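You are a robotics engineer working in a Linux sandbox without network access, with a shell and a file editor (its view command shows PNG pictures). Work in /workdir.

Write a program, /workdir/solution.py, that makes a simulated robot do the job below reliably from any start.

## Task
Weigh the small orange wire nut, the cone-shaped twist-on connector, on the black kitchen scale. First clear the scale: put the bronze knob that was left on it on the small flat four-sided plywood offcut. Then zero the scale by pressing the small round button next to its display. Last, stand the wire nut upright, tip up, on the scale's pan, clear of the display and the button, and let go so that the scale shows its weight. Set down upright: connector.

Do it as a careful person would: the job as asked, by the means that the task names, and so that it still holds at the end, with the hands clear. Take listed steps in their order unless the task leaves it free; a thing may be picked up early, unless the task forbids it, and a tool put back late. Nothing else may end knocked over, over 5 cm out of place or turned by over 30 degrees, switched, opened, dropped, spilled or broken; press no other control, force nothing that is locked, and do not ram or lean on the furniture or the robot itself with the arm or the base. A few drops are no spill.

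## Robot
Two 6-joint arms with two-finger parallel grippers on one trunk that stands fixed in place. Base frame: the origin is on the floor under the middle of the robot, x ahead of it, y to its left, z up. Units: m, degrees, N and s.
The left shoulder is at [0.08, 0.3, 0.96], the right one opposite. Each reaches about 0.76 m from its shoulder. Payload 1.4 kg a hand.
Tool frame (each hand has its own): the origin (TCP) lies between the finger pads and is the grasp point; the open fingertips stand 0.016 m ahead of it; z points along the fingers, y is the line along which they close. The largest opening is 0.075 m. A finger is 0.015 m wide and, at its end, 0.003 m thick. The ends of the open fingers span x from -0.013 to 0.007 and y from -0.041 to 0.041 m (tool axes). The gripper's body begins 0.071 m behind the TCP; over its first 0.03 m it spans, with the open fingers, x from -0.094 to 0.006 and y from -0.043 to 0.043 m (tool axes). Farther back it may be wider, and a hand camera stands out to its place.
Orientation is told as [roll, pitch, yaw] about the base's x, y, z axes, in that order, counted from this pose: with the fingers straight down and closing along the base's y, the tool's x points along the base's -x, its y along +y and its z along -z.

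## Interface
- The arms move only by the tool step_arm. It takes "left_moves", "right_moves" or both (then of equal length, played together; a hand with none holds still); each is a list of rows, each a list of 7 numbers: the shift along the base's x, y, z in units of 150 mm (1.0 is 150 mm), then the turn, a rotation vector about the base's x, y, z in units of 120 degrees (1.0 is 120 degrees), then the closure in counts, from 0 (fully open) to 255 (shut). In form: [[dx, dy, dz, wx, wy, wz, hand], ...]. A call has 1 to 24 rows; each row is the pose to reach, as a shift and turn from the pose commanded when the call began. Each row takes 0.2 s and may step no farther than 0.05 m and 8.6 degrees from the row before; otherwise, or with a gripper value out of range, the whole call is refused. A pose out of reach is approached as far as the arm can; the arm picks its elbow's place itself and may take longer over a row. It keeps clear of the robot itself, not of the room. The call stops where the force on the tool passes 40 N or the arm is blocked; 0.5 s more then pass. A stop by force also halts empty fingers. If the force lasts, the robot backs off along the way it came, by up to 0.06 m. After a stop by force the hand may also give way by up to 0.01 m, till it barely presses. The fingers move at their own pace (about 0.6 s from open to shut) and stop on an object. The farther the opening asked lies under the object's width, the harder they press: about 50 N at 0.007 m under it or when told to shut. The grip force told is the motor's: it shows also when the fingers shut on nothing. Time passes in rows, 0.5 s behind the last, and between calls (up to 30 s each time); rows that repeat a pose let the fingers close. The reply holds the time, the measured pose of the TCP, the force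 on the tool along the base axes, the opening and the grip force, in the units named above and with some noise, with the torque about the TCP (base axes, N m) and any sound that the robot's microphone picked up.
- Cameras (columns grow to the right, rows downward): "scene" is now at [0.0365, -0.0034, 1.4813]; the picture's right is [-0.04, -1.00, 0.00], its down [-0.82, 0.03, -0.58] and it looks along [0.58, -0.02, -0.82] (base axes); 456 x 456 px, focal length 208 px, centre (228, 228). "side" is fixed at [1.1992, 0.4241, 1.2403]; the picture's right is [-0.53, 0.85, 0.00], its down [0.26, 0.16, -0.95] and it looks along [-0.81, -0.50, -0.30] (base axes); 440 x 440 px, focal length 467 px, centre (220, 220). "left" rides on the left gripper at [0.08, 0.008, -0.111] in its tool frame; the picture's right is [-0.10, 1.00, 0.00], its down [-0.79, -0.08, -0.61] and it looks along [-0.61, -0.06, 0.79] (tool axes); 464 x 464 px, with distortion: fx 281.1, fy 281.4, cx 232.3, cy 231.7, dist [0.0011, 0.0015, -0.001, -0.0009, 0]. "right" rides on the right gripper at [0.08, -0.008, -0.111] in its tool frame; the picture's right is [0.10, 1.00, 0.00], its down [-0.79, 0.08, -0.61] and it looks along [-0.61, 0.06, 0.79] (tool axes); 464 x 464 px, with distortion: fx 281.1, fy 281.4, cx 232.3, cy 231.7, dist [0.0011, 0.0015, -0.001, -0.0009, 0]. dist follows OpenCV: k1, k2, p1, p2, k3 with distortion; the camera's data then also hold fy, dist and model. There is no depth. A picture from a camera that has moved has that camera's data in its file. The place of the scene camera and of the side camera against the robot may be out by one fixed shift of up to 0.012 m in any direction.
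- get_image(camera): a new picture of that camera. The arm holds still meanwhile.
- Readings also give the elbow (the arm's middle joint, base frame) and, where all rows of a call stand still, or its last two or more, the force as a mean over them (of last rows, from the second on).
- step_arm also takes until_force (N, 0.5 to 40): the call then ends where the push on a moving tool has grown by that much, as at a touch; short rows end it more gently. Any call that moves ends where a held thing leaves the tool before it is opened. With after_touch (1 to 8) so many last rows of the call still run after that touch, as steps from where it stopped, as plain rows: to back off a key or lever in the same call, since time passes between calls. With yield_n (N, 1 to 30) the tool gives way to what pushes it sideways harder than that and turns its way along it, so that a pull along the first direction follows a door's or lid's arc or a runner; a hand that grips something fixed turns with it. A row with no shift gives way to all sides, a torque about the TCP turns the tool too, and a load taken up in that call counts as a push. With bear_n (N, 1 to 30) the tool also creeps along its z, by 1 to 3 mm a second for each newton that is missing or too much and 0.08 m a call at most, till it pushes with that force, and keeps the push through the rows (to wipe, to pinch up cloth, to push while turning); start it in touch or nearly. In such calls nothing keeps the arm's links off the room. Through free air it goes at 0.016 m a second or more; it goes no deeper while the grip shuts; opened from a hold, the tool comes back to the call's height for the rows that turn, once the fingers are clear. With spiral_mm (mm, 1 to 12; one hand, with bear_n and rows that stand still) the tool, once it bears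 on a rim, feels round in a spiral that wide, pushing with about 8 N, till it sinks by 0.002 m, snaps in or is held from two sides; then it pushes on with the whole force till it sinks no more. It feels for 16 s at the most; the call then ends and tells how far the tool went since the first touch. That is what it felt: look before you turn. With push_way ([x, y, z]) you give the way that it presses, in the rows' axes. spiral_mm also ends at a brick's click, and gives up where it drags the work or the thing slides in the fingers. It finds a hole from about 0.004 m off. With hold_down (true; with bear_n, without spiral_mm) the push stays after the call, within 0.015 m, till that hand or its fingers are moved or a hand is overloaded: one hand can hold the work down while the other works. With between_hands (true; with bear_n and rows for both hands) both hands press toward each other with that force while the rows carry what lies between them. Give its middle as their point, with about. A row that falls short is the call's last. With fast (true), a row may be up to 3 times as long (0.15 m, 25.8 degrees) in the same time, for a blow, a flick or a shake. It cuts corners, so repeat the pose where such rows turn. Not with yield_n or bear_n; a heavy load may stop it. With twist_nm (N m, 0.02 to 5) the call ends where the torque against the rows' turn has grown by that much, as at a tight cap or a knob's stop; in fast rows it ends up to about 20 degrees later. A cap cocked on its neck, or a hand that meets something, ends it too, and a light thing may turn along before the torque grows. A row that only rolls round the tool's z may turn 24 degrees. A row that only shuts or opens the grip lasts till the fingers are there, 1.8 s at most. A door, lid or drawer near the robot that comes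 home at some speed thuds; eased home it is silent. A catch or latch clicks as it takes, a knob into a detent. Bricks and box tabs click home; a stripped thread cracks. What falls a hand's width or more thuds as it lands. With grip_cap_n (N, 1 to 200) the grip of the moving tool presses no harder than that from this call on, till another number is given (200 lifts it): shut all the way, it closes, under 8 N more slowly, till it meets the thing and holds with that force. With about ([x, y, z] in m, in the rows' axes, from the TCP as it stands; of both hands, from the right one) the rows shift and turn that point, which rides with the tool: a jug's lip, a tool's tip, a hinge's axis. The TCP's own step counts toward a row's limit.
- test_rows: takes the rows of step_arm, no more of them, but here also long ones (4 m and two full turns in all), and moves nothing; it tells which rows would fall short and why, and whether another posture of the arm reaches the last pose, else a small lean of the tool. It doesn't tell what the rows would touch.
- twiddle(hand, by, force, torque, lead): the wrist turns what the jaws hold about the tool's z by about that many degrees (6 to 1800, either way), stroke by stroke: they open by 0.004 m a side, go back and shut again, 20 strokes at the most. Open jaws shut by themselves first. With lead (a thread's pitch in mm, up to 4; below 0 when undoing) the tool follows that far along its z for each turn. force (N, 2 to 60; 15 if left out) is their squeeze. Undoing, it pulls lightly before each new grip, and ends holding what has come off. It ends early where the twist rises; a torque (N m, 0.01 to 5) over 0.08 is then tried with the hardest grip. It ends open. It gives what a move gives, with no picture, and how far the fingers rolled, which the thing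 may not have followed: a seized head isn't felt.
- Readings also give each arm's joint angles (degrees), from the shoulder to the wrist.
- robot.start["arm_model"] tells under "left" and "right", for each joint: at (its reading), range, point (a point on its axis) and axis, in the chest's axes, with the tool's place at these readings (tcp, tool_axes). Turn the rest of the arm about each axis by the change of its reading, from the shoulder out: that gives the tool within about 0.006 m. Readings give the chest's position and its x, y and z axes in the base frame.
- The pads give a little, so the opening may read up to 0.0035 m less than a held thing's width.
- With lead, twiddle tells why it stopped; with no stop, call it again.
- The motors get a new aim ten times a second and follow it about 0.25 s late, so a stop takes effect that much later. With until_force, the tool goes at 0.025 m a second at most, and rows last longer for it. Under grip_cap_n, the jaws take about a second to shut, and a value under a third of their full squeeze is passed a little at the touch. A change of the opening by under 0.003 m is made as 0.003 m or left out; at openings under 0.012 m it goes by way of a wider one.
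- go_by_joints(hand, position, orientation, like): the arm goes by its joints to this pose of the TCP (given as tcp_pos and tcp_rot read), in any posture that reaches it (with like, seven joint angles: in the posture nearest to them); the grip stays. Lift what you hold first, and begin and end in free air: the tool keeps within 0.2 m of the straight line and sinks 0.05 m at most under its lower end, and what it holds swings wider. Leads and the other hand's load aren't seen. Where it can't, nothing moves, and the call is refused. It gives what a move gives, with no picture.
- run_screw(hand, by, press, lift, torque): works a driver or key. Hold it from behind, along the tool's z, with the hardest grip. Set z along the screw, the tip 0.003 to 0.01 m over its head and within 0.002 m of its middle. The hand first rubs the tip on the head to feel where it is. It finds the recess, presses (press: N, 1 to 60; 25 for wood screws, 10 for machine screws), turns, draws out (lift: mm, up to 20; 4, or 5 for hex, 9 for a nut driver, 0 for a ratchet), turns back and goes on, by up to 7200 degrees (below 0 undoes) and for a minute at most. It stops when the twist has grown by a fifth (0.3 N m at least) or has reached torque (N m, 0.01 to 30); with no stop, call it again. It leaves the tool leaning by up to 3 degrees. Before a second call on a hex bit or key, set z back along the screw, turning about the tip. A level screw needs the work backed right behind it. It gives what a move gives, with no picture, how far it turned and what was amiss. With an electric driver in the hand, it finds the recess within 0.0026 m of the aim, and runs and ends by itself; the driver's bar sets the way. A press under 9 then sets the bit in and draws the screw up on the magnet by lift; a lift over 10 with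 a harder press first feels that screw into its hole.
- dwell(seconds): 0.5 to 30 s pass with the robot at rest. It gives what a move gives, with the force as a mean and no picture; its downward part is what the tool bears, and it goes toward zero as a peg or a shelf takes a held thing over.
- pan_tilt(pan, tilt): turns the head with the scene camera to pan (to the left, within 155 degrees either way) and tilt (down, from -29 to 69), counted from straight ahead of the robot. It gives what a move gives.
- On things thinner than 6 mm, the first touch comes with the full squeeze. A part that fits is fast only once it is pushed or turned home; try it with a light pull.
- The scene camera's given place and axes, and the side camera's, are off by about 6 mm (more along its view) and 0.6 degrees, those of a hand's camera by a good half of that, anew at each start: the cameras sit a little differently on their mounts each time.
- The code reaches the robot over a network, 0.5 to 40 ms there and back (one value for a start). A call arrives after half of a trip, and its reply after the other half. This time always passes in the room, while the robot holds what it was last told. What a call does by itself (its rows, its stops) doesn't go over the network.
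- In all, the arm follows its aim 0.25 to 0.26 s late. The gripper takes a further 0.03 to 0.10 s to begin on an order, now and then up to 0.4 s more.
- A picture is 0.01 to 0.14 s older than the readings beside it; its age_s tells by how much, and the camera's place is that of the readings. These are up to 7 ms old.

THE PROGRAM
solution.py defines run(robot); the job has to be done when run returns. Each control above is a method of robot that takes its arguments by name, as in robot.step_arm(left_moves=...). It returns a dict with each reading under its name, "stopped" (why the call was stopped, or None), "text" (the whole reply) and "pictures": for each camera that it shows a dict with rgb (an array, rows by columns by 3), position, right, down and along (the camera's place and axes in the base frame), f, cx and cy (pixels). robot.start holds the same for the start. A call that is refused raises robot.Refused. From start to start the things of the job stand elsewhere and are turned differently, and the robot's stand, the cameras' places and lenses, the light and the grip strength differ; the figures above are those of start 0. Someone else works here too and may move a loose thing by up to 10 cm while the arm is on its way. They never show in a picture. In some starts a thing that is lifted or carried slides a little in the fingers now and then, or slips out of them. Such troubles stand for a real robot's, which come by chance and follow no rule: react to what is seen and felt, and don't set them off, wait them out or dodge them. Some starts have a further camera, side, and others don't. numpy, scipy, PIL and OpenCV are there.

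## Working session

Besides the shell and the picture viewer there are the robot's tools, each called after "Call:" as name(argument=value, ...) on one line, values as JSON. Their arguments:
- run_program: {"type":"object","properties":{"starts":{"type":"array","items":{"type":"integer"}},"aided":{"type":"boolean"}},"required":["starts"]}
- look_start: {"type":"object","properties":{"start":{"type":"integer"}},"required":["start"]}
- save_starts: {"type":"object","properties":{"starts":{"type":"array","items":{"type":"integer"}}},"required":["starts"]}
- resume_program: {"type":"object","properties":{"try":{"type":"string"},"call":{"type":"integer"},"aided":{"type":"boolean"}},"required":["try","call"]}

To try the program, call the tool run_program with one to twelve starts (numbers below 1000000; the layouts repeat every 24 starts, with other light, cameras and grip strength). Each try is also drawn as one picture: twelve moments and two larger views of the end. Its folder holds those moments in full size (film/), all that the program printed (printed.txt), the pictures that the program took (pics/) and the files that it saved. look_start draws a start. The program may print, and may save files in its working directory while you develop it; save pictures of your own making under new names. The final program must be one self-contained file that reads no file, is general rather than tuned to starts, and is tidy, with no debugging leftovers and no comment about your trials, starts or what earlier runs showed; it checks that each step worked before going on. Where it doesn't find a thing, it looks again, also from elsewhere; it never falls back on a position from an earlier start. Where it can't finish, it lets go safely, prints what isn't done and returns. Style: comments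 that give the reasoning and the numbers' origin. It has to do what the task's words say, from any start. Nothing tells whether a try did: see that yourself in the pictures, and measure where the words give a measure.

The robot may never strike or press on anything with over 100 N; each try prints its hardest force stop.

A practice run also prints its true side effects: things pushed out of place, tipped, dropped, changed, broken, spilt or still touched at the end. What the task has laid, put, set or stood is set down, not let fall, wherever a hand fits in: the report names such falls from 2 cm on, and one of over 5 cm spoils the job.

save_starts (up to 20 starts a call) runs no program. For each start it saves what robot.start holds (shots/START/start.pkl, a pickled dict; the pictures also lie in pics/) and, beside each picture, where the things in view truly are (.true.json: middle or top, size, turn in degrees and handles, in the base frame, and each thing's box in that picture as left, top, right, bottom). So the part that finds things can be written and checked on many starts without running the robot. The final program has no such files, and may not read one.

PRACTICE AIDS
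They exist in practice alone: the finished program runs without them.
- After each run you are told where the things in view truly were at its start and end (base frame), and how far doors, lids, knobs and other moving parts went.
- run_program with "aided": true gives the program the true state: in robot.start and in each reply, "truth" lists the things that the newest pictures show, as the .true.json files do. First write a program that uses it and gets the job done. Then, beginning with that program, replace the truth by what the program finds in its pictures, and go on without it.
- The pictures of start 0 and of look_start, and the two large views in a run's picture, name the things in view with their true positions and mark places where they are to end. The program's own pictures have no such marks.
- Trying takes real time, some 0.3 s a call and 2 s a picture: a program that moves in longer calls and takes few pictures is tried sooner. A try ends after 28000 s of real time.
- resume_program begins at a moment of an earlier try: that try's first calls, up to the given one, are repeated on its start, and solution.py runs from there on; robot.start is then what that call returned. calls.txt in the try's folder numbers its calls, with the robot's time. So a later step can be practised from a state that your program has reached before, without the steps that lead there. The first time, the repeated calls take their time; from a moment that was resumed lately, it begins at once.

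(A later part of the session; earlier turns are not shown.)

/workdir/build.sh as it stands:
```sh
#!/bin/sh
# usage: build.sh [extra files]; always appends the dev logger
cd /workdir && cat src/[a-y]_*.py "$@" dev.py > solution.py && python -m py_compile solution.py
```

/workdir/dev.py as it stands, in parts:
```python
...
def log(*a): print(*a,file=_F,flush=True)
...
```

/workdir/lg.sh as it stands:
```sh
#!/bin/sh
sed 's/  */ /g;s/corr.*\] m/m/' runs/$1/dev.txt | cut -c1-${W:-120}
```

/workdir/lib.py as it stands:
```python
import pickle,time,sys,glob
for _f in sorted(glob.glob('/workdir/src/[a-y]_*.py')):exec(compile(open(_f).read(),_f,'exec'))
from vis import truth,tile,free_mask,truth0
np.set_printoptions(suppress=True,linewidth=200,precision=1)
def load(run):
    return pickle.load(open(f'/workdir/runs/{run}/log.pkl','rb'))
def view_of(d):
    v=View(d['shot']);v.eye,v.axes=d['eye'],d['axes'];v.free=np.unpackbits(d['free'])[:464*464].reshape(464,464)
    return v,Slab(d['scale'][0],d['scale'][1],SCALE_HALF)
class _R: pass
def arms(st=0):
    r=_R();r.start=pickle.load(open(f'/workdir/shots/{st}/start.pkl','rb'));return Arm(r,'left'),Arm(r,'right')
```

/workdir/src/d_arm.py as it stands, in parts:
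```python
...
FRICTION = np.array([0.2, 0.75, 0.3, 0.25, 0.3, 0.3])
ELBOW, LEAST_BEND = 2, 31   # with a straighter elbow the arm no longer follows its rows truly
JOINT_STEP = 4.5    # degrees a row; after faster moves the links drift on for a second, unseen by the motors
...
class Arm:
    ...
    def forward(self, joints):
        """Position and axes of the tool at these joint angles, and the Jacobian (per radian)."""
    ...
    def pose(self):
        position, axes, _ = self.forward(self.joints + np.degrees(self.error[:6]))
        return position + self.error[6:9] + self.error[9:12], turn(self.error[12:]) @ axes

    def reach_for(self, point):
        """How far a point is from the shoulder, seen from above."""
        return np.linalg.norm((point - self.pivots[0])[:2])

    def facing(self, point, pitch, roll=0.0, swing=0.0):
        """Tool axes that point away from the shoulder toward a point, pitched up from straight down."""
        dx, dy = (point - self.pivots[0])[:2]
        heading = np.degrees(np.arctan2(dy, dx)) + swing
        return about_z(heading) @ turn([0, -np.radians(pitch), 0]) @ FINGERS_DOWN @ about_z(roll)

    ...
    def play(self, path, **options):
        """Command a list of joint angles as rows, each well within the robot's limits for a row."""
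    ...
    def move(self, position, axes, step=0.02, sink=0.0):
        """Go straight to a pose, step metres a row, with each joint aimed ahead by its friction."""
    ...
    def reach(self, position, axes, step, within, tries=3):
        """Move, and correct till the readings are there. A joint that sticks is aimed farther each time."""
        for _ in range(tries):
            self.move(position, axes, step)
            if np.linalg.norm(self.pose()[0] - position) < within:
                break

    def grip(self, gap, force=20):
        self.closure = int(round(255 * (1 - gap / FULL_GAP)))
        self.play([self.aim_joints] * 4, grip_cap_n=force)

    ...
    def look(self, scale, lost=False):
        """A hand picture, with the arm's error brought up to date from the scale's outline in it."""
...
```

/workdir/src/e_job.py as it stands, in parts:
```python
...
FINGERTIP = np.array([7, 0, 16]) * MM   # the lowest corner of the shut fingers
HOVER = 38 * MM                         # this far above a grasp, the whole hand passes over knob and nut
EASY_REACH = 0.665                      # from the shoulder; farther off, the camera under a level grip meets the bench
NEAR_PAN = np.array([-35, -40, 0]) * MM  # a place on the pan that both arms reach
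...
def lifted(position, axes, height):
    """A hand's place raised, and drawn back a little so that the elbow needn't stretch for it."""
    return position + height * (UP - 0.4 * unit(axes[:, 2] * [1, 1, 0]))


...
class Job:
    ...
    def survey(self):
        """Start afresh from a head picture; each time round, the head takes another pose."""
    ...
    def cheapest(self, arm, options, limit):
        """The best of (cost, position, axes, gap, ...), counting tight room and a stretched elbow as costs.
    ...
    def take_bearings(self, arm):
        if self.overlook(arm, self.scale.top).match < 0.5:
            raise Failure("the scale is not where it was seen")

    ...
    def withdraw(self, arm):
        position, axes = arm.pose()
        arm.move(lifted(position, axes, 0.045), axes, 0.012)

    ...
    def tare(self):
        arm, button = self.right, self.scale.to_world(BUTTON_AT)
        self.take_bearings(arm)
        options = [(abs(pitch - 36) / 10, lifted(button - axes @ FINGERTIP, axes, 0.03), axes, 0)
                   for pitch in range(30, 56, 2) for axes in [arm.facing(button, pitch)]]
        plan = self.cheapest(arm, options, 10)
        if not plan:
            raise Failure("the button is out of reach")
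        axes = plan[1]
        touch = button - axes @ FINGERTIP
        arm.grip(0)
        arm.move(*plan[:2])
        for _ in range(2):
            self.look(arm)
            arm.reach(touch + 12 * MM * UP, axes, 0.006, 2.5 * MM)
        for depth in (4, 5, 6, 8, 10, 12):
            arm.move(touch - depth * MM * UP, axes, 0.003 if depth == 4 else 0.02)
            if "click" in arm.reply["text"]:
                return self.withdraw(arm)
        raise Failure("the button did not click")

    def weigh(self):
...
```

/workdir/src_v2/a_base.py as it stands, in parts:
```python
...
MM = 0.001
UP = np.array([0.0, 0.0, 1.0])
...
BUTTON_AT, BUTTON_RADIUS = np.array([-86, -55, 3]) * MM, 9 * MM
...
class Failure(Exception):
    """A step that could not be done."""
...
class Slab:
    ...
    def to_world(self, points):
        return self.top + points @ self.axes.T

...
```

```bash
cd /workdir && cat show.py; ./lg.sh 017_start161 | head -40 | grep look
```

```text
import sys,pickle,numpy as np,cv2
from vis import tile
# show.py rundir cols size [call numbers...]   (hand pictures upright, middle part)
L=pickle.load(open(sys.argv[1]+'/log.pkl','rb'));cols=int(sys.argv[2]);size=int(sys.argv[3]);want=[int(a) for a in sys.argv[4:] if a.isdigit()];full='full' in sys.argv;raw='raw' in sys.argv;zoom='zoom' in sys.argv
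ims=[]
for d in L:
    if want and d['n'] not in want:continue
    if not want and d['cam']=='scene':continue
    rgb=d['shot']['rgb'];hand=d['cam'] in('left','right')
    w=rgb.shape[0] if full or not hand else 150 if zoom else 300;c=np.array([232,(190 if zoom else 150) if hand and not full else 232]);s=size/w;g=-1 if hand else 1
    M=np.array([[g*s,0,size/2-g*s*c[0]],[0,g*s,size/2-g*s*c[1]]])
    im=cv2.warpAffine((255*(rgb/255.)**.8).astype(np.uint8),M,(size,size),flags=cv2.INTER_CUBIC)
    for k,m in enumerate([] if raw else d['marks']):
        for p in m@M[:,:2].T+M[:,2]:
            if abs(p).max()<3e3:cv2.circle(im,tuple(np.round(p).astype(int)),0,(0,255,0) if k==0 else (0,255,255),-1)
    cv2.putText(im,str(d['n']),(3,14),0,.5,(255,255,0));ims.append(im)
tile(ims,'/workdir/v/m.png',cols)
look 8 r tcp [ 562.6 -48.8 1033.6] m 0.64 n 166 gap 75.0
look 11 r tcp [609.1 -21.5 944.9] m 0.67 n 126 gap 0.0
look 13 r tcp [623.1 -11.9 934.2] m 0.67 n 126 gap 0.0
look 29 r tcp [ 566. -47. 1030.2] m 0.63 n 166 gap 0.0
look 32 r tcp [613.2 -19.1 946.6] m 0.70 n 128 gap 0.0
look 34 r tcp [625.2 -11.2 929.7] m 0.64 n 125 gap 0.0
look 51 l tcp [ 586.2 99.2 1025.6] m 0.77 n 166 gap 75.0
look 53 l tcp [ 632.8 307.5 1008.1] m 0.73 n 39 gap 75.0
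```

```bash
cd /workdir && python - <<'E'
from lib import *
L,R=arms(0);np.set_printoptions(precision=3);print(L.pivots,L.hinges,L.limits)
p='src/d_arm.py';s=open(p).read()
def rep(a,b):
    global s
    assert s.count(a)==1,(s.count(a),a);s=s.replace(a,b)
rep('''    def grip(self''','''    def press(self, force):
        """Bear down by so many newtons more. Aimed straight down, the soft wrist would make the fingertip skid."""
        torques = -force * self.forward(self.joints)[2][2]
        self.play(3 * [self.aim_joints + np.degrees(torques / STIFFNESS)])

    def grip(self''')
rep("ELBOW, LEAST_BEND =","STIFFNESS = np.array([80, 80, 80, 10, 10, 10])      # N m a radian\nELBOW, LEAST_BEND =")
open(p,'w').write(s)
E
cat > exp6.py <<'E'

def run(robot):
    job=Job(robot);job.survey();self=job
    arm, button = self.right, self.scale.to_world(BUTTON_AT)
    self.take_bearings(arm)
    options = [(abs(pitch - 36) / 10, lifted(button - axes @ FINGERTIP, axes, 0.03), axes, 0)
               for pitch in range(30, 56, 2) for axes in [arm.facing(button, pitch)]]
    plan = self.cheapest(arm, options, 10);axes = plan[1]
    touch = button - axes @ FINGERTIP
    arm.grip(0)
    for rep in range(2):
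        arm.move(*plan[:2])
        for _ in range(2):
            self.look(arm)
            arm.reach(touch + 12 * MM * UP, axes, 0.006, 2.5 * MM)
        arm.move(touch - 2 * MM * UP, axes, 0.003)
        for k in range(6):
            if k:arm.press(1.5)
            r=arm.reply;J=arm.forward(arm.joints)[2];tau=J.T@np.r_[r['right_contact_force'],r['right_torque']]
            log('PRESS',k,'err',(arm.pose()[0]-touch)*1e3,'F',r['right_contact_force'],'tau',np.round(tau[1:4],2).tolist(),'dq',np.round((arm.aim_joints-arm.joints)[1:4],2).tolist())
            if k in(0,3):
                e,d=arm.error,arm.doubt;v=arm.look(job.scale);arm.error,arm.doubt=e,d
E
./build.sh exp6.py
```

```text
[[0.06  0.3   0.919]
 [0.08  0.3   0.96 ]
 [0.198 0.299 1.196]
 [0.441 0.298 1.126]
 [0.481 0.298 1.052]
 [0.442 0.298 1.017]] [[ 0.     0.    -1.   ]
 [ 0.006  1.     0.   ]
 [ 0.006  1.     0.   ]
 [ 0.006  1.     0.   ]
 [ 1.    -0.006  0.007]
 [-0.008 -0.009  1.   ]] [[-145.  -85.   31.  -85.    5. -115.]
 [ 170.  115.  172.   85.  175.  115.]]
```

Call:
run_program(starts=[161,21], aided=true)

```text
start 161: the program ran to its end; ended at 46 s after 35 calls; force stops 0; side effects: scale tare is still touched; picture: runs/018_start161/film.png
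truly, at the start (base frame, m): bronze cabinet knob middle [0.765, 0.023, 0.911], turned 77.0 degrees; plywood offcut middle [0.63, -0.139, 0.889], turned 123.0 degrees; kitchen scale tare button middle [0.614, -0.005, 0.899], slid to -0.0 (shut 0.0, open 0.002); wire connector middle [0.794, 0.314, 0.892], turned -121.0 degrees; kitchen scale pan top [0.718, 0.05, 0.898], turned -90.0 degrees; shelf support clip middle [0.71, 0.31, 0.886], turned 90.0 degrees; kitchen scale middle [0.7, 0.05, 0.889], turned -90.0 degrees; cedar shim middle [0.76, -0.53, 0.883], turned 88.0 degrees
truly, at the end (base frame, m): bronze cabinet knob middle [0.765, 0.023, 0.911], turned 77.0 degrees; plywood offcut middle [0.63, -0.139, 0.889], turned 123.0 degrees; kitchen scale tare button middle [0.614, -0.005, 0.897], slid to 0.002 (shut 0.0, open 0.002); wire connector middle [0.794, 0.314, 0.892], turned -121.0 degrees; kitchen scale pan top [0.718, 0.05, 0.898], turned -90.0 degrees; kitchen scale middle [0.7, 0.05, 0.889], turned -90.0 degrees; first hinge screw middle [0.88, 0.166, 0.912], slid to 0.0 (shut 0.0, open 0.014); shelf support clip middle [0.71, 0.31, 0.886], turned 90.0 degrees; second hinge screw middle [0.88, 0.214, 0.912], slid to 0.0 (shut 0.0, open 0.014); upturned drawer box middle [0.97, -0.15, 0.925], turned 90.0 degrees
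truly, parts that move: kitchen scale tare button slides from 0 (shut) to 2 (open) mm: -0 at the start, -0 to 2 on the way, 2 at the end; vise crank handle turns from 0 (shut) to 2880 (open) degrees: 0 at the start, 0 to 0 on the way, 0 at the end; vise sliding jaw slides from 0 (shut) to 48 (open) mm: 0 at the start, 0 to 0 on the way, 0 at the end; first hinge screw slides from 0 (shut) to 14 (open) mm: 0 at the start, 0 to 0 on the way, 0 at the end; second hinge screw slides from 0 (shut) to 14 (open) mm: 0 at the start, 0 to 0 on the way, 0 at the end

start 21: the program ran to its end; ended at 51 s after 38 calls; force stops 0; side effects: scale tare is still touched; picture: runs/018_start21/film.png
truly, at the start (base frame, m): bronze cabinet knob middle [0.665, 0.064, 0.911], turned 134.0 degrees; plywood offcut middle [0.676, -0.165, 0.889], turned 136.0 degrees; kitchen scale tare button middle [0.564, -0.005, 0.899], slid to -0.0 (shut 0.0, open 0.002); wire connector middle [0.625, 0.325, 0.892], turned 30.0 degrees; kitchen scale pan top [0.668, 0.05, 0.898], turned -90.0 degrees; shelf support clip middle [0.66, 0.31, 0.886], turned 90.0 degrees; kitchen scale middle [0.65, 0.05, 0.889], turned -90.0 degrees; cedar shim middle [0.71, -0.53, 0.883], turned 88.0 degrees; cedar shim middle [0.76, -0.53, 0.883], turned 93.0 degrees; second hinge screw middle [0.83, 0.214, 0.912], slid to 0.0 (shut 0.0, open 0.014)
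truly, at the end (base frame, m): bronze cabinet knob middle [0.665, 0.064, 0.911], turned 134.0 degrees; plywood offcut middle [0.676, -0.165, 0.889], turned 136.0 degrees; kitchen scale tare button middle [0.564, -0.005, 0.897], slid to 0.002 (shut 0.0, open 0.002); wire connector middle [0.625, 0.325, 0.892], turned 30.0 degrees; kitchen scale pan top [0.668, 0.05, 0.898], turned -90.0 degrees; kitchen scale middle [0.65, 0.05, 0.889], turned -90.0 degrees; first hinge screw middle [0.83, 0.166, 0.912], slid to 0.0 (shut 0.0, open 0.014); shelf support clip middle [0.66, 0.31, 0.886], turned 90.0 degrees; second hinge screw middle [0.83, 0.214, 0.912], slid to 0.0 (shut 0.0, open 0.014); upturned drawer box middle [0.92, -0.15, 0.925], turned 90.0 degrees; flat marking pencil middle [0.77, 0.682, 0.883], turned 98.0 degrees; third hinge screw middle [0.83, 0.406, 0.912], slid to 0.0 (shut 0.0, open 0.014)
truly, parts that move: kitchen scale tare button slides from 0 (shut) to 2 (open) mm: -0 at the start, -0 to 2 on the way, 2 at the end; second hinge screw slides from 0 (shut) to 14 (open) mm: 0 at the start, 0 to 0 on the way, 0 at the end; vise crank handle turns from 0 (shut) to 2880 (open) degrees: 0 at the start, 0 to 0 on the way, 0 at the end; vise sliding jaw slides from 0 (shut) to 48 (open) mm: 0 at the start, 0 to 0 on the way, 0 at the end; first hinge screw slides from 0 (shut) to 14 (open) mm: 0 at the start, 0 to 0 on the way, 0 at the end; third hinge screw slides from 0 (shut) to 14 (open) mm: 0 at the start, 0 to 0 on the way, 0 at the end
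```

```bash
cd /workdir && for r in 161 21; do ./lg.sh 018_start$r | grep -E "PRESS|click|^look"; done; python show.py runs/018_start161 4 300 zoom raw
```

```text
look 8 r tcp [ 561.8 -49.1 1031.9] m 0.64 n 166 gap 75.0
look 11 r tcp [609.5 -20.7 947. ] m 0.68 n 127 gap 0.0
look 13 r tcp [623.2 -11.5 934. ] m 0.67 n 126 gap 0.0
PRESS 0 err [ 0.6 -0.1 1.4] F [7.4, 2.7, 0.4] tau [-0.52, -1.64, -1.55] dq [-0.77, 0.69, -0.41]
look 16 r tcp [621.9 -12.9 921.8] m 0.62 n 121 gap 0.0
PRESS 1 err [ 0.5 -0.2 0.5] F [6.5, 3.2, 2.2] tau [-1.64, -2.3, -1.74] dq [0.31, -0.05, 1.86]
 !! call 18 step_arm None ['heard: click']
PRESS 2 err [-1.1 -0.8 -0.6] F [7.2, 3.2, 4.4] tau [-2.98, -3.28, -2.15] dq [0.95, 0.42, 2.56]
PRESS 3 err [-1.4 -1.3 -2.1] F [-0.9, 0.7, 3.5] tau [-2.16, -1.34, -0.46] dq [1.65, 0.47, 4.0]
look 20 r tcp [620.2 -13.6 919.9] m 0.60 n 120 gap 0.0
PRESS 4 err [-3. -1.6 -2.9] F [2.6, 0.2, 5.1] tau [-3.18, -2.47, -1.18] dq [2.25, 1.12, 4.55]
PRESS 5 err [-3.2 -1.6 -3.3] F [2.2, -0.1, 6.8] tau [-4.2, -3.05, -1.33] dq [2.83, 1.63, 5.63]
look 24 r tcp [593.8 -25.7 933.7] m 0.69 n 116 gap 0.0
look 26 r tcp [620.2 -12.7 935.1] m 0.67 n 126 gap 0.0
PRESS 0 err [2.3 1. 0.8] F [6.0, 4.0, 1.9] tau [-1.41, -2.11, -1.64] dq [-0.8, 0.86, -0.17]
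look 29 r tcp [623.7 -12.1 921.5] m 0.60 n 121 gap 0.0
 !! call 30 step_arm None ['heard: click']
PRESS 1 err [ 2.2 0.5 -0. ] F [6.2, 3.2, 2.6] tau [-1.83, -2.36, -1.7] dq [0.09, 0.61, 1.6]
PRESS 2 err [ 1.1 -0.2 -1.3] F [2.0, 1.7, 2.8] tau [-1.83, -1.64, -0.93] dq [0.98, 0.42, 3.02]
PRESS 3 err [-0. -1.1 -2.8] F [-0.4, -0.2, 3.7] tau [-2.29, -1.43, -0.5] dq [1.51, 1.01, 3.71]
look 33 r tcp [621.6 -14.1 919.8] m 0.64 n 121 gap 0.0
PRESS 4 err [-0.9 -1.6 -3.6] F [-4.5, -1.4, 4.1] tau [-2.38, -0.78, 0.24] dq [2.16, 1.43, 4.64]
PRESS 5 err [-1.1 -1.6 -4.1] F [3.1, 1.3, 7.1] tau [-4.51, -3.52, -1.72] dq [2.75, 1.92, 5.75]
look 8 r tcp [ 536.7 -41.5 1024.9] m 0.75 n 166 gap 75.0
look 11 r tcp [559.1 -17.2 947.4] m 0.72 n 144 gap 0.0
look 14 r tcp [571. -14.6 928.4] m 0.67 n 140 gap 0.0
PRESS 0 err [0.5 0.6 2.4] F [6.0, 3.6, 3.0] tau [-1.85, -2.39, -1.72] dq [-0.25, 0.32, -0.27]
look 18 r tcp [571.7 -12.8 919.8] m 0.66 n 138 gap 0.0
PRESS 1 err [0.3 0.5 1.5] F [3.8, 1.6, 2.5] tau [-1.54, -1.71, -1.12] dq [0.6, 0.03, 1.2]
 !! call 20 step_arm None ['heard: click']
PRESS 2 err [-0.1 0.5 0.5] F [4.3, 1.1, 3.9] tau [-2.32, -2.23, -1.29] dq [1.02, 0.62, 1.91]
PRESS 3 err [-0.4 0.5 -0.1] F [0.8, 0.0, 3.3] tau [-1.9, -1.34, -0.51] dq [1.71, 0.74, 3.01]
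look 22 r tcp [571.4 -12.9 918.8] m 0.64 n 137 gap 0.0
PRESS 4 err [-0.2 0.1 -1.3] F [4.8, 3.1, 5.9] tau [-3.6, -3.34, -1.9] dq [2.2, 1.11, 3.97]
PRESS 5 err [-0.2 -0.4 -2.1] F [-2.6, -2.3, 4.7] tau [-2.55, -1.02, 0.2] dq [2.63, 1.72, 4.65]
look 26 r tcp [545. -27.3 934.6] m 0.73 n 130 gap 0.0
look 28 r tcp [569.7 -12.5 931.8] m 0.70 n 143 gap 0.0
 !! call 31 step_arm None ['heard: click']
PRESS 0 err [ 1.2 -0.2 2.4] F [5.7, 3.9, 1.7] tau [-1.22, -2.02, -1.67] dq [0.02, -0.24, 0.37]
look 32 r tcp [571.9 -13.1 919.8] m 0.66 n 138 gap 0.0
 !! call 33 step_arm None ['heard: click']
PRESS 1 err [ 1.1 -0.6 1.3] F [5.6, 4.3, 3.7] tau [-2.36, -2.77, -1.9] dq [0.71, -0.26, 1.63]
PRESS 2 err [ 0.6 -0.7 1.1] F [-3.6, -1.7, 1.0] tau [-0.49, 0.38, 0.67] dq [1.35, 0.05, 2.5]
PRESS 3 err [ 0.2 -0.9 0.4] F [-3.8, -1.5, 1.8] tau [-0.9, 0.15, 0.64] dq [1.84, 0.6, 3.2]
look 36 r tcp [571.4 -13.4 919.3] m 0.68 n 138 gap 0.0
PRESS 4 err [-0.1 -0.7 -1. ] F [-4.5, -2.3, 2.8] tau [-1.49, -0.08, 0.67] dq [2.24, 1.13, 4.0]
PRESS 5 err [-0.2 -1. -2.1] F [-2.9, -1.3, 4.1] tau [-2.23, -0.86, 0.2] dq [2.65, 1.7, 4.72]
```

View /workdir/v/m.png

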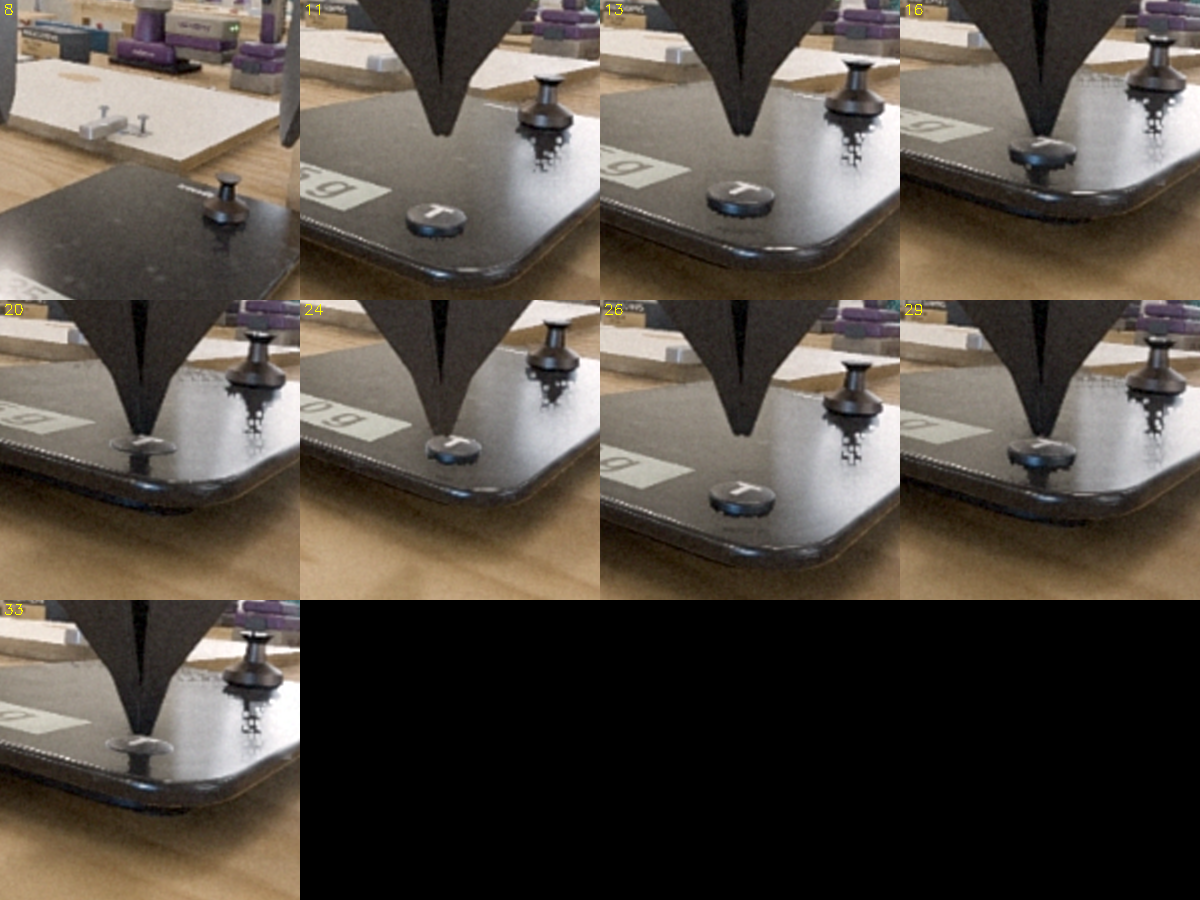

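```bash
cd /workdir && python - <<'E'
p='src/e_job.py';s=open(p).read()
def rep(a,b):
    global s
    assert s.count(a)==1,(s.count(a),a);s=s.replace(a,b)
rep('''        for depth in (4, 5, 6, 8, 10, 12):
            arm.move(touch - depth * MM * UP, axes, 0.003 if depth == 4 else 0.02)
            if "click" in arm.reply["text"]:
                return self.withdraw(arm)
        raise Failure("the button did not click")
''','''        arm.move(touch - 2 * MM * UP, axes, 0.003)
        heard = arm.reply["text"]
        for _ in range(5):
            arm.press(2.5)
            heard += arm.reply["text"]
            if "click" in heard:
                return self.withdraw(arm)
        raise Failure("the button did not click")
''')
rep("EASY_REACH = 0.665 ","EASY_REACH = 0.685 ")
open(p,'w').write(s)
p='src/d_arm.py';s=open(p).read()
rep('''"""How far a point is from the shoulder, seen from above."""
        return np.linalg.norm((point - self.pivots[0])[:2])''','''"""How far a point is from the first joint's upright axis."""
        return np.linalg.norm((point - self.error[6:9] - self.pivots[0])[:2])''')
open(p,'w').write(s)
E
./build.sh
```

```text
(no output)
```

Call:
run_program(starts=[209,233,49,50,51,52,54,55,56,57])

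```text
start 209: the program ran to its end; ended at 316 s after 157 calls; force stops 0; side effects: none; picture: runs/019_start209/film.png
truly, at the start (base frame, m): bronze cabinet knob middle [0.765, 0.023, 0.911], turned 77.0 degrees; plywood offcut middle [0.63, -0.139, 0.889], turned 123.0 degrees; kitchen scale tare button middle [0.614, -0.005, 0.899], slid to -0.0 (shut 0.0, open 0.002); wire connector middle [0.794, 0.314, 0.892], turned -121.0 degrees; kitchen scale pan top [0.718, 0.05, 0.898], turned -90.0 degrees; shelf support clip middle [0.71, 0.31, 0.886], turned 90.0 degrees; kitchen scale middle [0.7, 0.05, 0.889], turned -90.0 degrees; cedar shim middle [0.76, -0.53, 0.883], turned 88.0 degrees
truly, at the end (base frame, m): bronze cabinet knob middle [0.633, -0.138, 0.911], turned 59.0 degrees; plywood offcut middle [0.63, -0.139, 0.889], turned 123.0 degrees; kitchen scale tare button middle [0.614, -0.005, 0.899], slid to -0.0 (shut 0.0, open 0.002); wire connector middle [0.707, 0.046, 0.91], turned -144.0 degrees; kitchen scale pan top [0.718, 0.05, 0.898], turned -90.0 degrees; vise crank handle middle [0.451, -0.83, 0.959], turned to 0.0 degrees (shut 0.0, open 2880.0); shelf support clip middle [0.71, 0.31, 0.886], turned 90.0 degrees; cedar shim middle [0.76, -0.53, 0.883], turned 88.0 degrees; vise sliding jaw middle [0.567, -0.83, 0.96], slid to 0.0 (shut 0.0, open 0.048); cedar shim middle [0.81, -0.53, 0.883], turned 93.0 degrees
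truly, parts that move: kitchen scale tare button slides from 0 (shut) to 2 (open) mm: -0 at the start, -0 to 1.7 on the way, -0 at the end; vise crank handle turns from 0 (shut) to 2880 (open) degrees: 0 at the start, 0 to 0 on the way, 0 at the end; vise sliding jaw slides from 0 (shut) to 48 (open) mm: 0 at the start, 0 to 0 on the way, 0 at the end; first hinge screw slides from 0 (shut) to 14 (open) mm: 0 at the start, 0 to 0 on the way, 0 at the end; second hinge screw slides from 0 (shut) to 14 (open) mm: 0 at the start, 0 to 0 on the way, 0 at the end; third hinge screw slides from 0 (shut) to 14 (open) mm: 0 at the start, 0 to 0 on the way, 0 at the end; fourth hinge screw slides from 0 (shut) to 14 (open) mm: 14 at the start, 14 to 14 on the way, 14 at the end; first dowel slides from 0 (shut) to 16 (open) mm: 0 at the start, 0 to 0 on the way, 0 at the end
Trying to put the knob on the offcut: the knob is no longer where it was seen.

start 233: the program ran to its end; ended at 256 s after 139 calls; force stops 0; side effects: none; picture: runs/019_start233/film.png
truly, at the start (base frame, m): bronze cabinet knob middle [0.765, 0.023, 0.911], turned 77.0 degrees; plywood offcut middle [0.63, -0.139, 0.889], turned 123.0 degrees; kitchen scale tare button middle [0.614, -0.005, 0.899], slid to -0.0 (shut 0.0, open 0.002); wire connector middle [0.794, 0.314, 0.892], turned -121.0 degrees; kitchen scale pan top [0.718, 0.05, 0.898], turned -90.0 degrees; shelf support clip middle [0.71, 0.31, 0.886], turned 90.0 degrees; kitchen scale middle [0.7, 0.05, 0.889], turned -90.0 degrees; cedar shim middle [0.76, -0.53, 0.883], turned 88.0 degrees
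truly, at the end (base frame, m): bronze cabinet knob middle [0.63, -0.138, 0.911], turned 64.0 degrees; plywood offcut middle [0.63, -0.139, 0.889], turned 124.0 degrees; kitchen scale tare button middle [0.614, -0.005, 0.899], slid to -0.0 (shut 0.0, open 0.002); wire connector middle [0.71, 0.049, 0.91], turned -146.0 degrees; kitchen scale pan top [0.718, 0.05, 0.898], turned -90.0 degrees; shelf support clip middle [0.71, 0.31, 0.886], turned 90.0 degrees; cedar shim middle [0.76, -0.53, 0.883], turned 88.0 degrees; vise crank handle middle [0.451, -0.83, 0.959], turned to 0.0 degrees (shut 0.0, open 2880.0); vise sliding jaw middle [0.567, -0.83, 0.96], slid to 0.0 (shut 0.0, open 0.048); cedar shim middle [0.81, -0.53, 0.883], turned 93.0 degrees
truly, parts that move: kitchen scale tare button slides from 0 (shut) to 2 (open) mm: -0 at the start, -0 to 1.3 on the way, -0 at the end; vise crank handle turns from 0 (shut) to 2880 (open) degrees: 0 at the start, 0 to 0 on the way, 0 at the end; vise sliding jaw slides from 0 (shut) to 48 (open) mm: 0 at the start, 0 to 0 on the way, 0 at the end; first hinge screw slides from 0 (shut) to 14 (open) mm: 0 at the start, 0 to 0 on the way, 0 at the end; second hinge screw slides from 0 (shut) to 14 (open) mm: 0 at the start, 0 to 0 on the way, 0 at the end; third hinge screw slides from 0 (shut) to 14 (open) mm: 0 at the start, 0 to 0 on the way, 0 at the end; fourth hinge screw slides from 0 (shut) to 14 (open) mm: 14 at the start, 14 to 14 on the way, 14 at the end; first dowel slides from 0 (shut) to 16 (open) mm: 0 at the start, 0 to 0 on the way, 0 at the end
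Trying to stand the wire nut on the pan: the fingers have missed the wire nut.

start 49: the program ran to its end; ended at 130 s after 75 calls; force stops 0; side effects: none; picture: runs/019_start49/film.png
truly, at the start (base frame, m): bronze cabinet knob middle [0.603, -0.051, 0.911], turned -145.0 degrees; plywood offcut middle [0.502, -0.206, 0.889], turned 90.0 degrees; kitchen scale tare button middle [0.564, -0.055, 0.899], slid to -0.0 (shut 0.0, open 0.002); wire connector middle [0.616, 0.125, 0.892], turned 179.0 degrees; kitchen scale pan top [0.668, 0.0, 0.898], turned -90.0 degrees; shelf support clip middle [0.66, 0.26, 0.886], turned 90.0 degrees; kitchen scale middle [0.65, 0.0, 0.889], turned -90.0 degrees; cedar shim middle [0.71, -0.58, 0.883], turned 88.0 degrees; cedar shim middle [0.76, -0.58, 0.883], turned 93.0 degrees
truly, at the end (base frame, m): bronze cabinet knob middle [0.503, -0.207, 0.911], turned -158.0 degrees; plywood offcut middle [0.501, -0.206, 0.889], turned 90.0 degrees; kitchen scale tare button middle [0.564, -0.055, 0.899], slid to -0.0 (shut 0.0, open 0.002); wire connector middle [0.636, 0.016, 0.91], turned 171.0 degrees; kitchen scale pan top [0.668, 0.0, 0.898], turned -90.0 degrees; cedar shim middle [0.71, -0.58, 0.883], turned 88.0 degrees; shelf support clip middle [0.66, 0.26, 0.886], turned 90.0 degrees; cedar shim middle [0.76, -0.58, 0.883], turned 93.0 degrees; flat marking pencil middle [0.77, 0.632, 0.883], turned 98.0 degrees; marking awl middle [0.824, 0.61, 0.894], turned 94.0 degrees; vise sliding jaw middle [0.517, -0.88, 0.96], slid to 0.0 (shut 0.0, open 0.048)
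truly, parts that move: kitchen scale tare button slides from 0 (shut) to 2 (open) mm: -0 at the start, -0 to 2 on the way, -0 at the end; vise sliding jaw slides from 0 (shut) to 48 (open) mm: 0 at the start, 0 to 0 on the way, 0 at the end; first hinge screw slides from 0 (shut) to 14 (open) mm: 0 at the start, 0 to 0 on the way, 0 at the end; second hinge screw slides from 0 (shut) to 14 (open) mm: 0 at the start, 0 to 0 on the way, 0 at the end; third hinge screw slides from 0 (shut) to 14 (open) mm: 0 at the start, 0 to 0 on the way, 0 at the end

start 50: the program ran to its end; ended at 138 s after 78 calls; force stops 0; side effects: none; picture: runs/019_start50/film.png
truly, at the start (base frame, m): bronze cabinet knob middle [0.673, -0.098, 0.911], turned -146.0 degrees; plywood offcut middle [0.603, -0.37, 0.889], turned -153.0 degrees; kitchen scale tare button middle [0.564, -0.105, 0.899], slid to -0.0 (shut 0.0, open 0.002); wire connector middle [0.67, 0.265, 0.892], turned 118.0 degrees; kitchen scale pan top [0.668, -0.05, 0.898], turned -90.0 degrees; shelf support clip middle [0.66, 0.21, 0.886], turned 90.0 degrees; kitchen scale middle [0.65, -0.05, 0.889], turned -90.0 degrees; third hinge screw middle [0.83, 0.306, 0.912], slid to 0.0 (shut 0.0, open 0.014); cedar shim middle [0.71, -0.63, 0.883], turned 88.0 degrees
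truly, at the end (base frame, m): bronze cabinet knob middle [0.601, -0.368, 0.911], turned -174.0 degrees; plywood offcut middle [0.603, -0.37, 0.889], turned -153.0 degrees; kitchen scale tare button middle [0.564, -0.105, 0.899], slid to -0.0 (shut 0.0, open 0.002); wire connector middle [0.64, -0.038, 0.91], turned 90.0 degrees; kitchen scale pan top [0.668, -0.05, 0.898], turned -90.0 degrees; cedar shim middle [0.71, -0.63, 0.883], turned 88.0 degrees; shelf support clip middle [0.66, 0.21, 0.886], turned 90.0 degrees; flat marking pencil middle [0.77, 0.582, 0.883], turned 98.0 degrees; cedar shim middle [0.76, -0.63, 0.883], turned 93.0 degrees; marking awl middle [0.824, 0.56, 0.894], turned 94.0 degrees
truly, parts that move: kitchen scale tare button slides from 0 (shut) to 2 (open) mm: -0 at the start, -0 to 1 on the way, -0 at the end; third hinge screw slides from 0 (shut) to 14 (open) mm: 0 at the start, 0 to 0 on the way, 0 at the end; first hinge screw slides from 0 (shut) to 14 (open) mm: 0 at the start, 0 to 0 on the way, 0 at the end; second hinge screw slides from 0 (shut) to 14 (open) mm: 0 at the start, 0 to 0 on the way, 0 at the end; first dowel slides from 0 (shut) to 16 (open) mm: 0 at the start, 0 to 0 on the way, 0 at the end; fourth hinge screw slides from 0 (shut) to 14 (open) mm: 14 at the start, 14 to 14 on the way, 14 at the end

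start 51: the program ran to its end; ended at 133 s after 85 calls; force stops 0; side effects: none; picture: runs/019_start51/film.png
truly, at the start (base frame, m): bronze cabinet knob middle [0.606, 0.045, 0.911], turned -73.0 degrees; plywood offcut middle [0.653, -0.107, 0.889], turned 23.0 degrees; kitchen scale tare button middle [0.564, 0.045, 0.899], slid to -0.0 (shut 0.0, open 0.002); wire connector middle [0.731, 0.212, 0.892], turned 158.0 degrees; kitchen scale pan top [0.668, 0.1, 0.898], turned -90.0 degrees; shelf support clip middle [0.66, 0.36, 0.886], turned 90.0 degrees; kitchen scale middle [0.65, 0.1, 0.889], turned -90.0 degrees; cedar shim middle [0.71, -0.48, 0.883], turned 88.0 degrees; cedar shim middle [0.76, -0.48, 0.883], turned 93.0 degrees; first hinge screw middle [0.83, 0.216, 0.912], slid to 0.0 (shut 0.0, open 0.014)
truly, at the end (base frame, m): bronze cabinet knob middle [0.646, -0.112, 0.911], turned -86.0 degrees; plywood offcut middle [0.653, -0.107, 0.889], turned 23.0 degrees; kitchen scale tare button middle [0.564, 0.045, 0.899], slid to -0.0 (shut 0.0, open 0.002); wire connector middle [0.669, 0.099, 0.91], turned 147.0 degrees; kitchen scale pan top [0.668, 0.1, 0.898], turned -90.0 degrees; shelf support clip middle [0.66, 0.36, 0.886], turned 90.0 degrees; cedar shim middle [0.71, -0.48, 0.883], turned 88.0 degrees; vise sliding jaw middle [0.517, -0.78, 0.96], slid to 0.0 (shut 0.0, open 0.048); cedar shim middle [0.76, -0.48, 0.883], turned 93.0 degrees
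truly, parts that move: kitchen scale tare button slides from 0 (shut) to 2 (open) mm: -0 at the start, -0 to 0.9 on the way, -0 at the end; first hinge screw slides from 0 (shut) to 14 (open) mm: 0 at the start, 0 to 0 on the way, 0 at the end; vise sliding jaw slides from 0 (shut) to 48 (open) mm: 0 at the start, 0 to 0 on the way, 0 at the end; second hinge screw slides from 0 (shut) to 14 (open) mm: 0 at the start, 0 to 0 on the way, 0 at the end; third hinge screw slides from 0 (shut) to 14 (open) mm: 0 at the start, 0 to 0 on the way, 0 at the end

start 52: the program ran to its end; ended at 157 s after 84 calls; force stops 0; side effects: none; picture: runs/019_start52/film.png
truly, at the start (base frame, m): bronze cabinet knob middle [0.622, -0.005, 0.911], turned -123.0 degrees; plywood offcut middle [0.672, -0.175, 0.889], turned 57.0 degrees; kitchen scale tare button middle [0.564, -0.055, 0.899], slid to -0.0 (shut 0.0, open 0.002); wire connector middle [0.738, 0.182, 0.892], turned 31.0 degrees; kitchen scale pan top [0.668, 0.0, 0.898], turned -90.0 degrees; shelf support clip middle [0.66, 0.26, 0.886], turned 90.0 degrees; kitchen scale middle [0.65, 0.0, 0.889], turned -90.0 degrees; cedar shim middle [0.71, -0.58, 0.883], turned 88.0 degrees; cedar shim middle [0.76, -0.58, 0.883], turned 93.0 degrees
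truly, at the end (base frame, m): bronze cabinet knob middle [0.673, -0.175, 0.911], turned -140.0 degrees; plywood offcut middle [0.672, -0.175, 0.889], turned 57.0 degrees; kitchen scale tare button middle [0.564, -0.055, 0.899], slid to -0.0 (shut 0.0, open 0.002); wire connector middle [0.638, 0.013, 0.91], turned 19.0 degrees; kitchen scale pan top [0.668, 0.0, 0.898], turned -90.0 degrees; cedar shim middle [0.71, -0.58, 0.883], turned 88.0 degrees; shelf support clip middle [0.66, 0.26, 0.886], turned 90.0 degrees; cedar shim middle [0.76, -0.58, 0.883], turned 93.0 degrees; flat marking pencil middle [0.77, 0.632, 0.883], turned 98.0 degrees; vise sliding jaw middle [0.517, -0.88, 0.96], slid to 0.0 (shut 0.0, open 0.048)
truly, parts that move: kitchen scale tare button slides from 0 (shut) to 2 (open) mm: -0 at the start, -0 to 2 on the way, -0 at the end; vise crank handle turns from 0 (shut) to 2880 (open) degrees: 0 at the start, 0 to 0 on the way, 0 at the end; vise sliding jaw slides from 0 (shut) to 48 (open) mm: 0 at the start, 0 to 0 on the way, 0 at the end; first hinge screw slides from 0 (shut) to 14 (open) mm: 0 at the start, 0 to 0 on the way, 0 at the end; second hinge screw slides from 0 (shut) to 14 (open) mm: 0 at the start, 0 to 0 on the way, 0 at the end; third hinge screw slides from 0 (shut) to 14 (open) mm: 0 at the start, 0 to 0 on the way, 0 at the end; fourth hinge screw slides from 0 (shut) to 14 (open) mm: 14 at the start, 14 to 14 on the way, 14 at the end
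Trying to stand the wire nut on the pan: the wire nut is no longer where it was seen.

start 54: the program ran to its end; ended at 172 s after 91 calls; force stops 0; side effects: none; picture: runs/019_start54/film.png
truly, at the start (base frame, m): bronze cabinet knob middle [0.596, 0.06, 0.911], turned 46.0 degrees; plywood offcut middle [0.572, -0.261, 0.889], turned -148.0 degrees; kitchen scale tare button middle [0.564, -0.055, 0.899], slid to -0.0 (shut 0.0, open 0.002); wire connector middle [0.598, 0.109, 0.892], turned -135.0 degrees; kitchen scale pan top [0.668, 0.0, 0.898], turned -90.0 degrees; kitchen scale middle [0.65, 0.0, 0.889], turned -90.0 degrees; cedar shim middle [0.71, -0.58, 0.883], turned 88.0 degrees; cedar shim middle [0.76, -0.58, 0.883], turned 93.0 degrees
truly, at the end (base frame, m): bronze cabinet knob middle [0.571, -0.259, 0.911], turned 22.0 degrees; plywood offcut middle [0.572, -0.261, 0.889], turned -148.0 degrees; kitchen scale tare button middle [0.564, -0.055, 0.899], slid to -0.0 (shut 0.0, open 0.002); wire connector middle [0.653, 0.013, 0.91], turned -140.0 degrees; kitchen scale pan top [0.668, 0.0, 0.898], turned -90.0 degrees; cedar shim middle [0.71, -0.58, 0.883], turned 88.0 degrees; cedar shim middle [0.76, -0.58, 0.883], turned 93.0 degrees; flat marking pencil middle [0.77, 0.632, 0.883], turned 98.0 degrees; vise crank handle middle [0.401, -0.88, 0.959], turned to 0.0 degrees (shut 0.0, open 2880.0); vise sliding jaw middle [0.517, -0.88, 0.96], slid to 0.0 (shut 0.0, open 0.048); marking awl middle [0.824, 0.61, 0.894], turned 94.0 degrees
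truly, parts that move: kitchen scale tare button slides from 0 (shut) to 2 (open) mm: -0 at the start, -0 to 1.5 on the way, -0 at the end; vise crank handle turns from 0 (shut) to 2880 (open) degrees: 0 at the start, 0 to 0 on the way, 0 at the end; vise sliding jaw slides from 0 (shut) to 48 (open) mm: 0 at the start, 0 to 0 on the way, 0 at the end; second hinge screw slides from 0 (shut) to 14 (open) mm: 0 at the start, 0 to 0 on the way, 0 at the end; first hinge screw slides from 0 (shut) to 14 (open) mm: 0 at the start, 0 to 0 on the way, 0 at the end; third hinge screw slides from 0 (shut) to 14 (open) mm: 0 at the start, 0 to 0 on the way, 0 at the end
Trying to put the knob on the offcut: the knob is no longer where it was seen.

start 55: the program ran to its end; ended at 132 s after 82 calls; force stops 0; side effects: none; picture: runs/019_start55/film.png
truly, at the start (base frame, m): bronze cabinet knob middle [0.624, 0.064, 0.911], turned 93.0 degrees; plywood offcut middle [0.648, -0.114, 0.889], turned 140.0 degrees; kitchen scale tare button middle [0.564, -0.005, 0.899], slid to -0.0 (shut 0.0, open 0.002); wire connector middle [0.715, 0.241, 0.892], turned -62.0 degrees; kitchen scale pan top [0.668, 0.05, 0.898], turned -90.0 degrees; shelf support clip middle [0.66, 0.31, 0.886], turned 90.0 degrees; kitchen scale middle [0.65, 0.05, 0.889], turned -90.0 degrees; cedar shim middle [0.71, -0.53, 0.883], turned 88.0 degrees; cedar shim middle [0.76, -0.53, 0.883], turned 93.0 degrees
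truly, at the end (base frame, m): bronze cabinet knob middle [0.649, -0.113, 0.911], turned 79.0 degrees; plywood offcut middle [0.648, -0.114, 0.889], turned 140.0 degrees; kitchen scale tare button middle [0.564, -0.005, 0.899], slid to -0.0 (shut 0.0, open 0.002); wire connector middle [0.671, 0.048, 0.91], turned -79.0 degrees; kitchen scale pan top [0.668, 0.05, 0.898], turned -90.0 degrees; shelf support clip middle [0.66, 0.31, 0.886], turned 90.0 degrees; cedar shim middle [0.71, -0.53, 0.883], turned 88.0 degrees; vise sliding jaw middle [0.517, -0.83, 0.96], slid to 0.0 (shut 0.0, open 0.048); cedar shim middle [0.76, -0.53, 0.883], turned 93.0 degrees
truly, parts that move: kitchen scale tare button slides from 0 (shut) to 2 (open) mm: -0 at the start, -0 to 2 on the way, -0 at the end; vise sliding jaw slides from 0 (shut) to 48 (open) mm: 0 at the start, 0 to 0 on the way, 0 at the end; first hinge screw slides from 0 (shut) to 14 (open) mm: 0 at the start, 0 to 0 on the way, 0 at the end; second hinge screw slides from 0 (shut) to 14 (open) mm: 0 at the start, 0 to 0 on the way, 0 at the end; third hinge screw slides from 0 (shut) to 14 (open) mm: 0 at the start, 0 to 0 on the way, 0 at the end; fourth hinge screw slides from 0 (shut) to 14 (open) mm: 14 at the start, 14 to 14 on the way, 14 at the end

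start 56: the program ran to its end; ended at 167 s after 94 calls; force stops 0; side effects: none; picture: runs/019_start56/film.png
truly, at the start (base frame, m): bronze cabinet knob middle [0.617, 0.04, 0.911], turned -113.0 degrees; plywood offcut middle [0.604, -0.146, 0.889], turned -142.0 degrees; kitchen scale tare button middle [0.564, -0.005, 0.899], slid to -0.0 (shut 0.0, open 0.002); wire connector middle [0.712, 0.249, 0.892], turned 63.0 degrees; kitchen scale pan top [0.668, 0.05, 0.898], turned -90.0 degrees; shelf support clip middle [0.66, 0.31, 0.886], turned 90.0 degrees; kitchen scale middle [0.65, 0.05, 0.889], turned -90.0 degrees; cedar shim middle [0.71, -0.53, 0.883], turned 88.0 degrees; cedar shim middle [0.76, -0.53, 0.883], turned 93.0 degrees; second hinge screw middle [0.83, 0.214, 0.912], slid to 0.0 (shut 0.0, open 0.014)
truly, at the end (base frame, m): bronze cabinet knob middle [0.603, -0.14, 0.911], turned -136.0 degrees; plywood offcut middle [0.604, -0.146, 0.889], turned -142.0 degrees; kitchen scale tare button middle [0.564, -0.005, 0.899], slid to -0.0 (shut 0.0, open 0.002); wire connector middle [0.668, 0.049, 0.91], turned 43.0 degrees; kitchen scale pan top [0.668, 0.05, 0.898], turned -90.0 degrees; cedar shim middle [0.71, -0.53, 0.883], turned 88.0 degrees; shelf support clip middle [0.66, 0.31, 0.886], turned 90.0 degrees; cedar shim middle [0.76, -0.53, 0.883], turned 93.0 degrees; vise sliding jaw middle [0.517, -0.83, 0.96], slid to 0.0 (shut 0.0, open 0.048); flat marking pencil middle [0.77, 0.682, 0.883], turned 98.0 degrees
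truly, parts that move: kitchen scale tare button slides from 0 (shut) to 2 (open) mm: -0 at the start, -0 to 1 on the way, -0 at the end; second hinge screw slides from 0 (shut) to 14 (open) mm: 0 at the start, 0 to 0 on the way, 0 at the end; first hinge screw slides from 0 (shut) to 14 (open) mm: 0 at the start, 0 to 0 on the way, 0 at the end; third hinge screw slides from 0 (shut) to 14 (open) mm: 0 at the start, 0 to 0 on the way, 0 at the end; fourth hinge screw slides from 0 (shut) to 14 (open) mm: 14 at the start, 14 to 14 on the way, 14 at the end; vise sliding jaw slides from 0 (shut) to 48 (open) mm: 0 at the start, 0 to 0 on the way, 0 at the end
Trying to put the knob on the offcut: the knob is no longer where it was seen.

start 57: the program ran to its end; ended at 138 s after 81 calls; force stops 0; side effects: none; picture: runs/019_start57/film.png
truly, at the start (base frame, m): bronze cabinet knob middle [0.618, 0.059, 0.911], turned -141.0 degrees; plywood offcut middle [0.577, -0.156, 0.889], turned -112.0 degrees; kitchen scale tare button middle [0.564, -0.005, 0.899], slid to -0.0 (shut 0.0, open 0.002); wire connector middle [0.698, 0.226, 0.892], turned -20.0 degrees; kitchen scale pan top [0.668, 0.05, 0.898], turned -90.0 degrees; shelf support clip middle [0.66, 0.31, 0.886], turned 90.0 degrees; kitchen scale middle [0.65, 0.05, 0.889], turned -90.0 degrees; cedar shim middle [0.71, -0.53, 0.883], turned 88.0 degrees; cedar shim middle [0.76, -0.53, 0.883], turned 93.0 degrees
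truly, at the end (base frame, m): bronze cabinet knob middle [0.576, -0.155, 0.911], turned -160.0 degrees; plywood offcut middle [0.577, -0.156, 0.889], turned -112.0 degrees; kitchen scale tare button middle [0.564, -0.005, 0.899], slid to -0.0 (shut 0.0, open 0.002); wire connector middle [0.655, 0.048, 0.91], turned -36.0 degrees; kitchen scale pan top [0.668, 0.05, 0.898], turned -90.0 degrees; shelf support clip middle [0.66, 0.31, 0.886], turned 90.0 degrees; cedar shim middle [0.71, -0.53, 0.883], turned 88.0 degrees; cedar shim middle [0.76, -0.53, 0.883], turned 93.0 degrees; vise sliding jaw middle [0.517, -0.83, 0.96], slid to 0.0 (shut 0.0, open 0.048); flat marking pencil middle [0.77, 0.682, 0.883], turned 98.0 degrees
truly, parts that move: kitchen scale tare button slides from 0 (shut) to 2 (open) mm: -0 at the start, -0 to 0.9 on the way, -0 at the end; vise sliding jaw slides from 0 (shut) to 48 (open) mm: 0 at the start, 0 to 0 on the way, 0 at the end; first hinge screw slides from 0 (shut) to 14 (open) mm: 0 at the start, 0 to 0 on the way, 0 at the end; second hinge screw slides from 0 (shut) to 14 (open) mm: 0 at the start, 0 to 0 on the way, 0 at the end; third hinge screw slides from 0 (shut) to 14 (open) mm: 0 at the start, 0 to 0 on the way, 0 at the end; fourth hinge screw slides from 0 (shut) to 14 (open) mm: 14 at the start, 14 to 14 on the way, 14 at the end
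```

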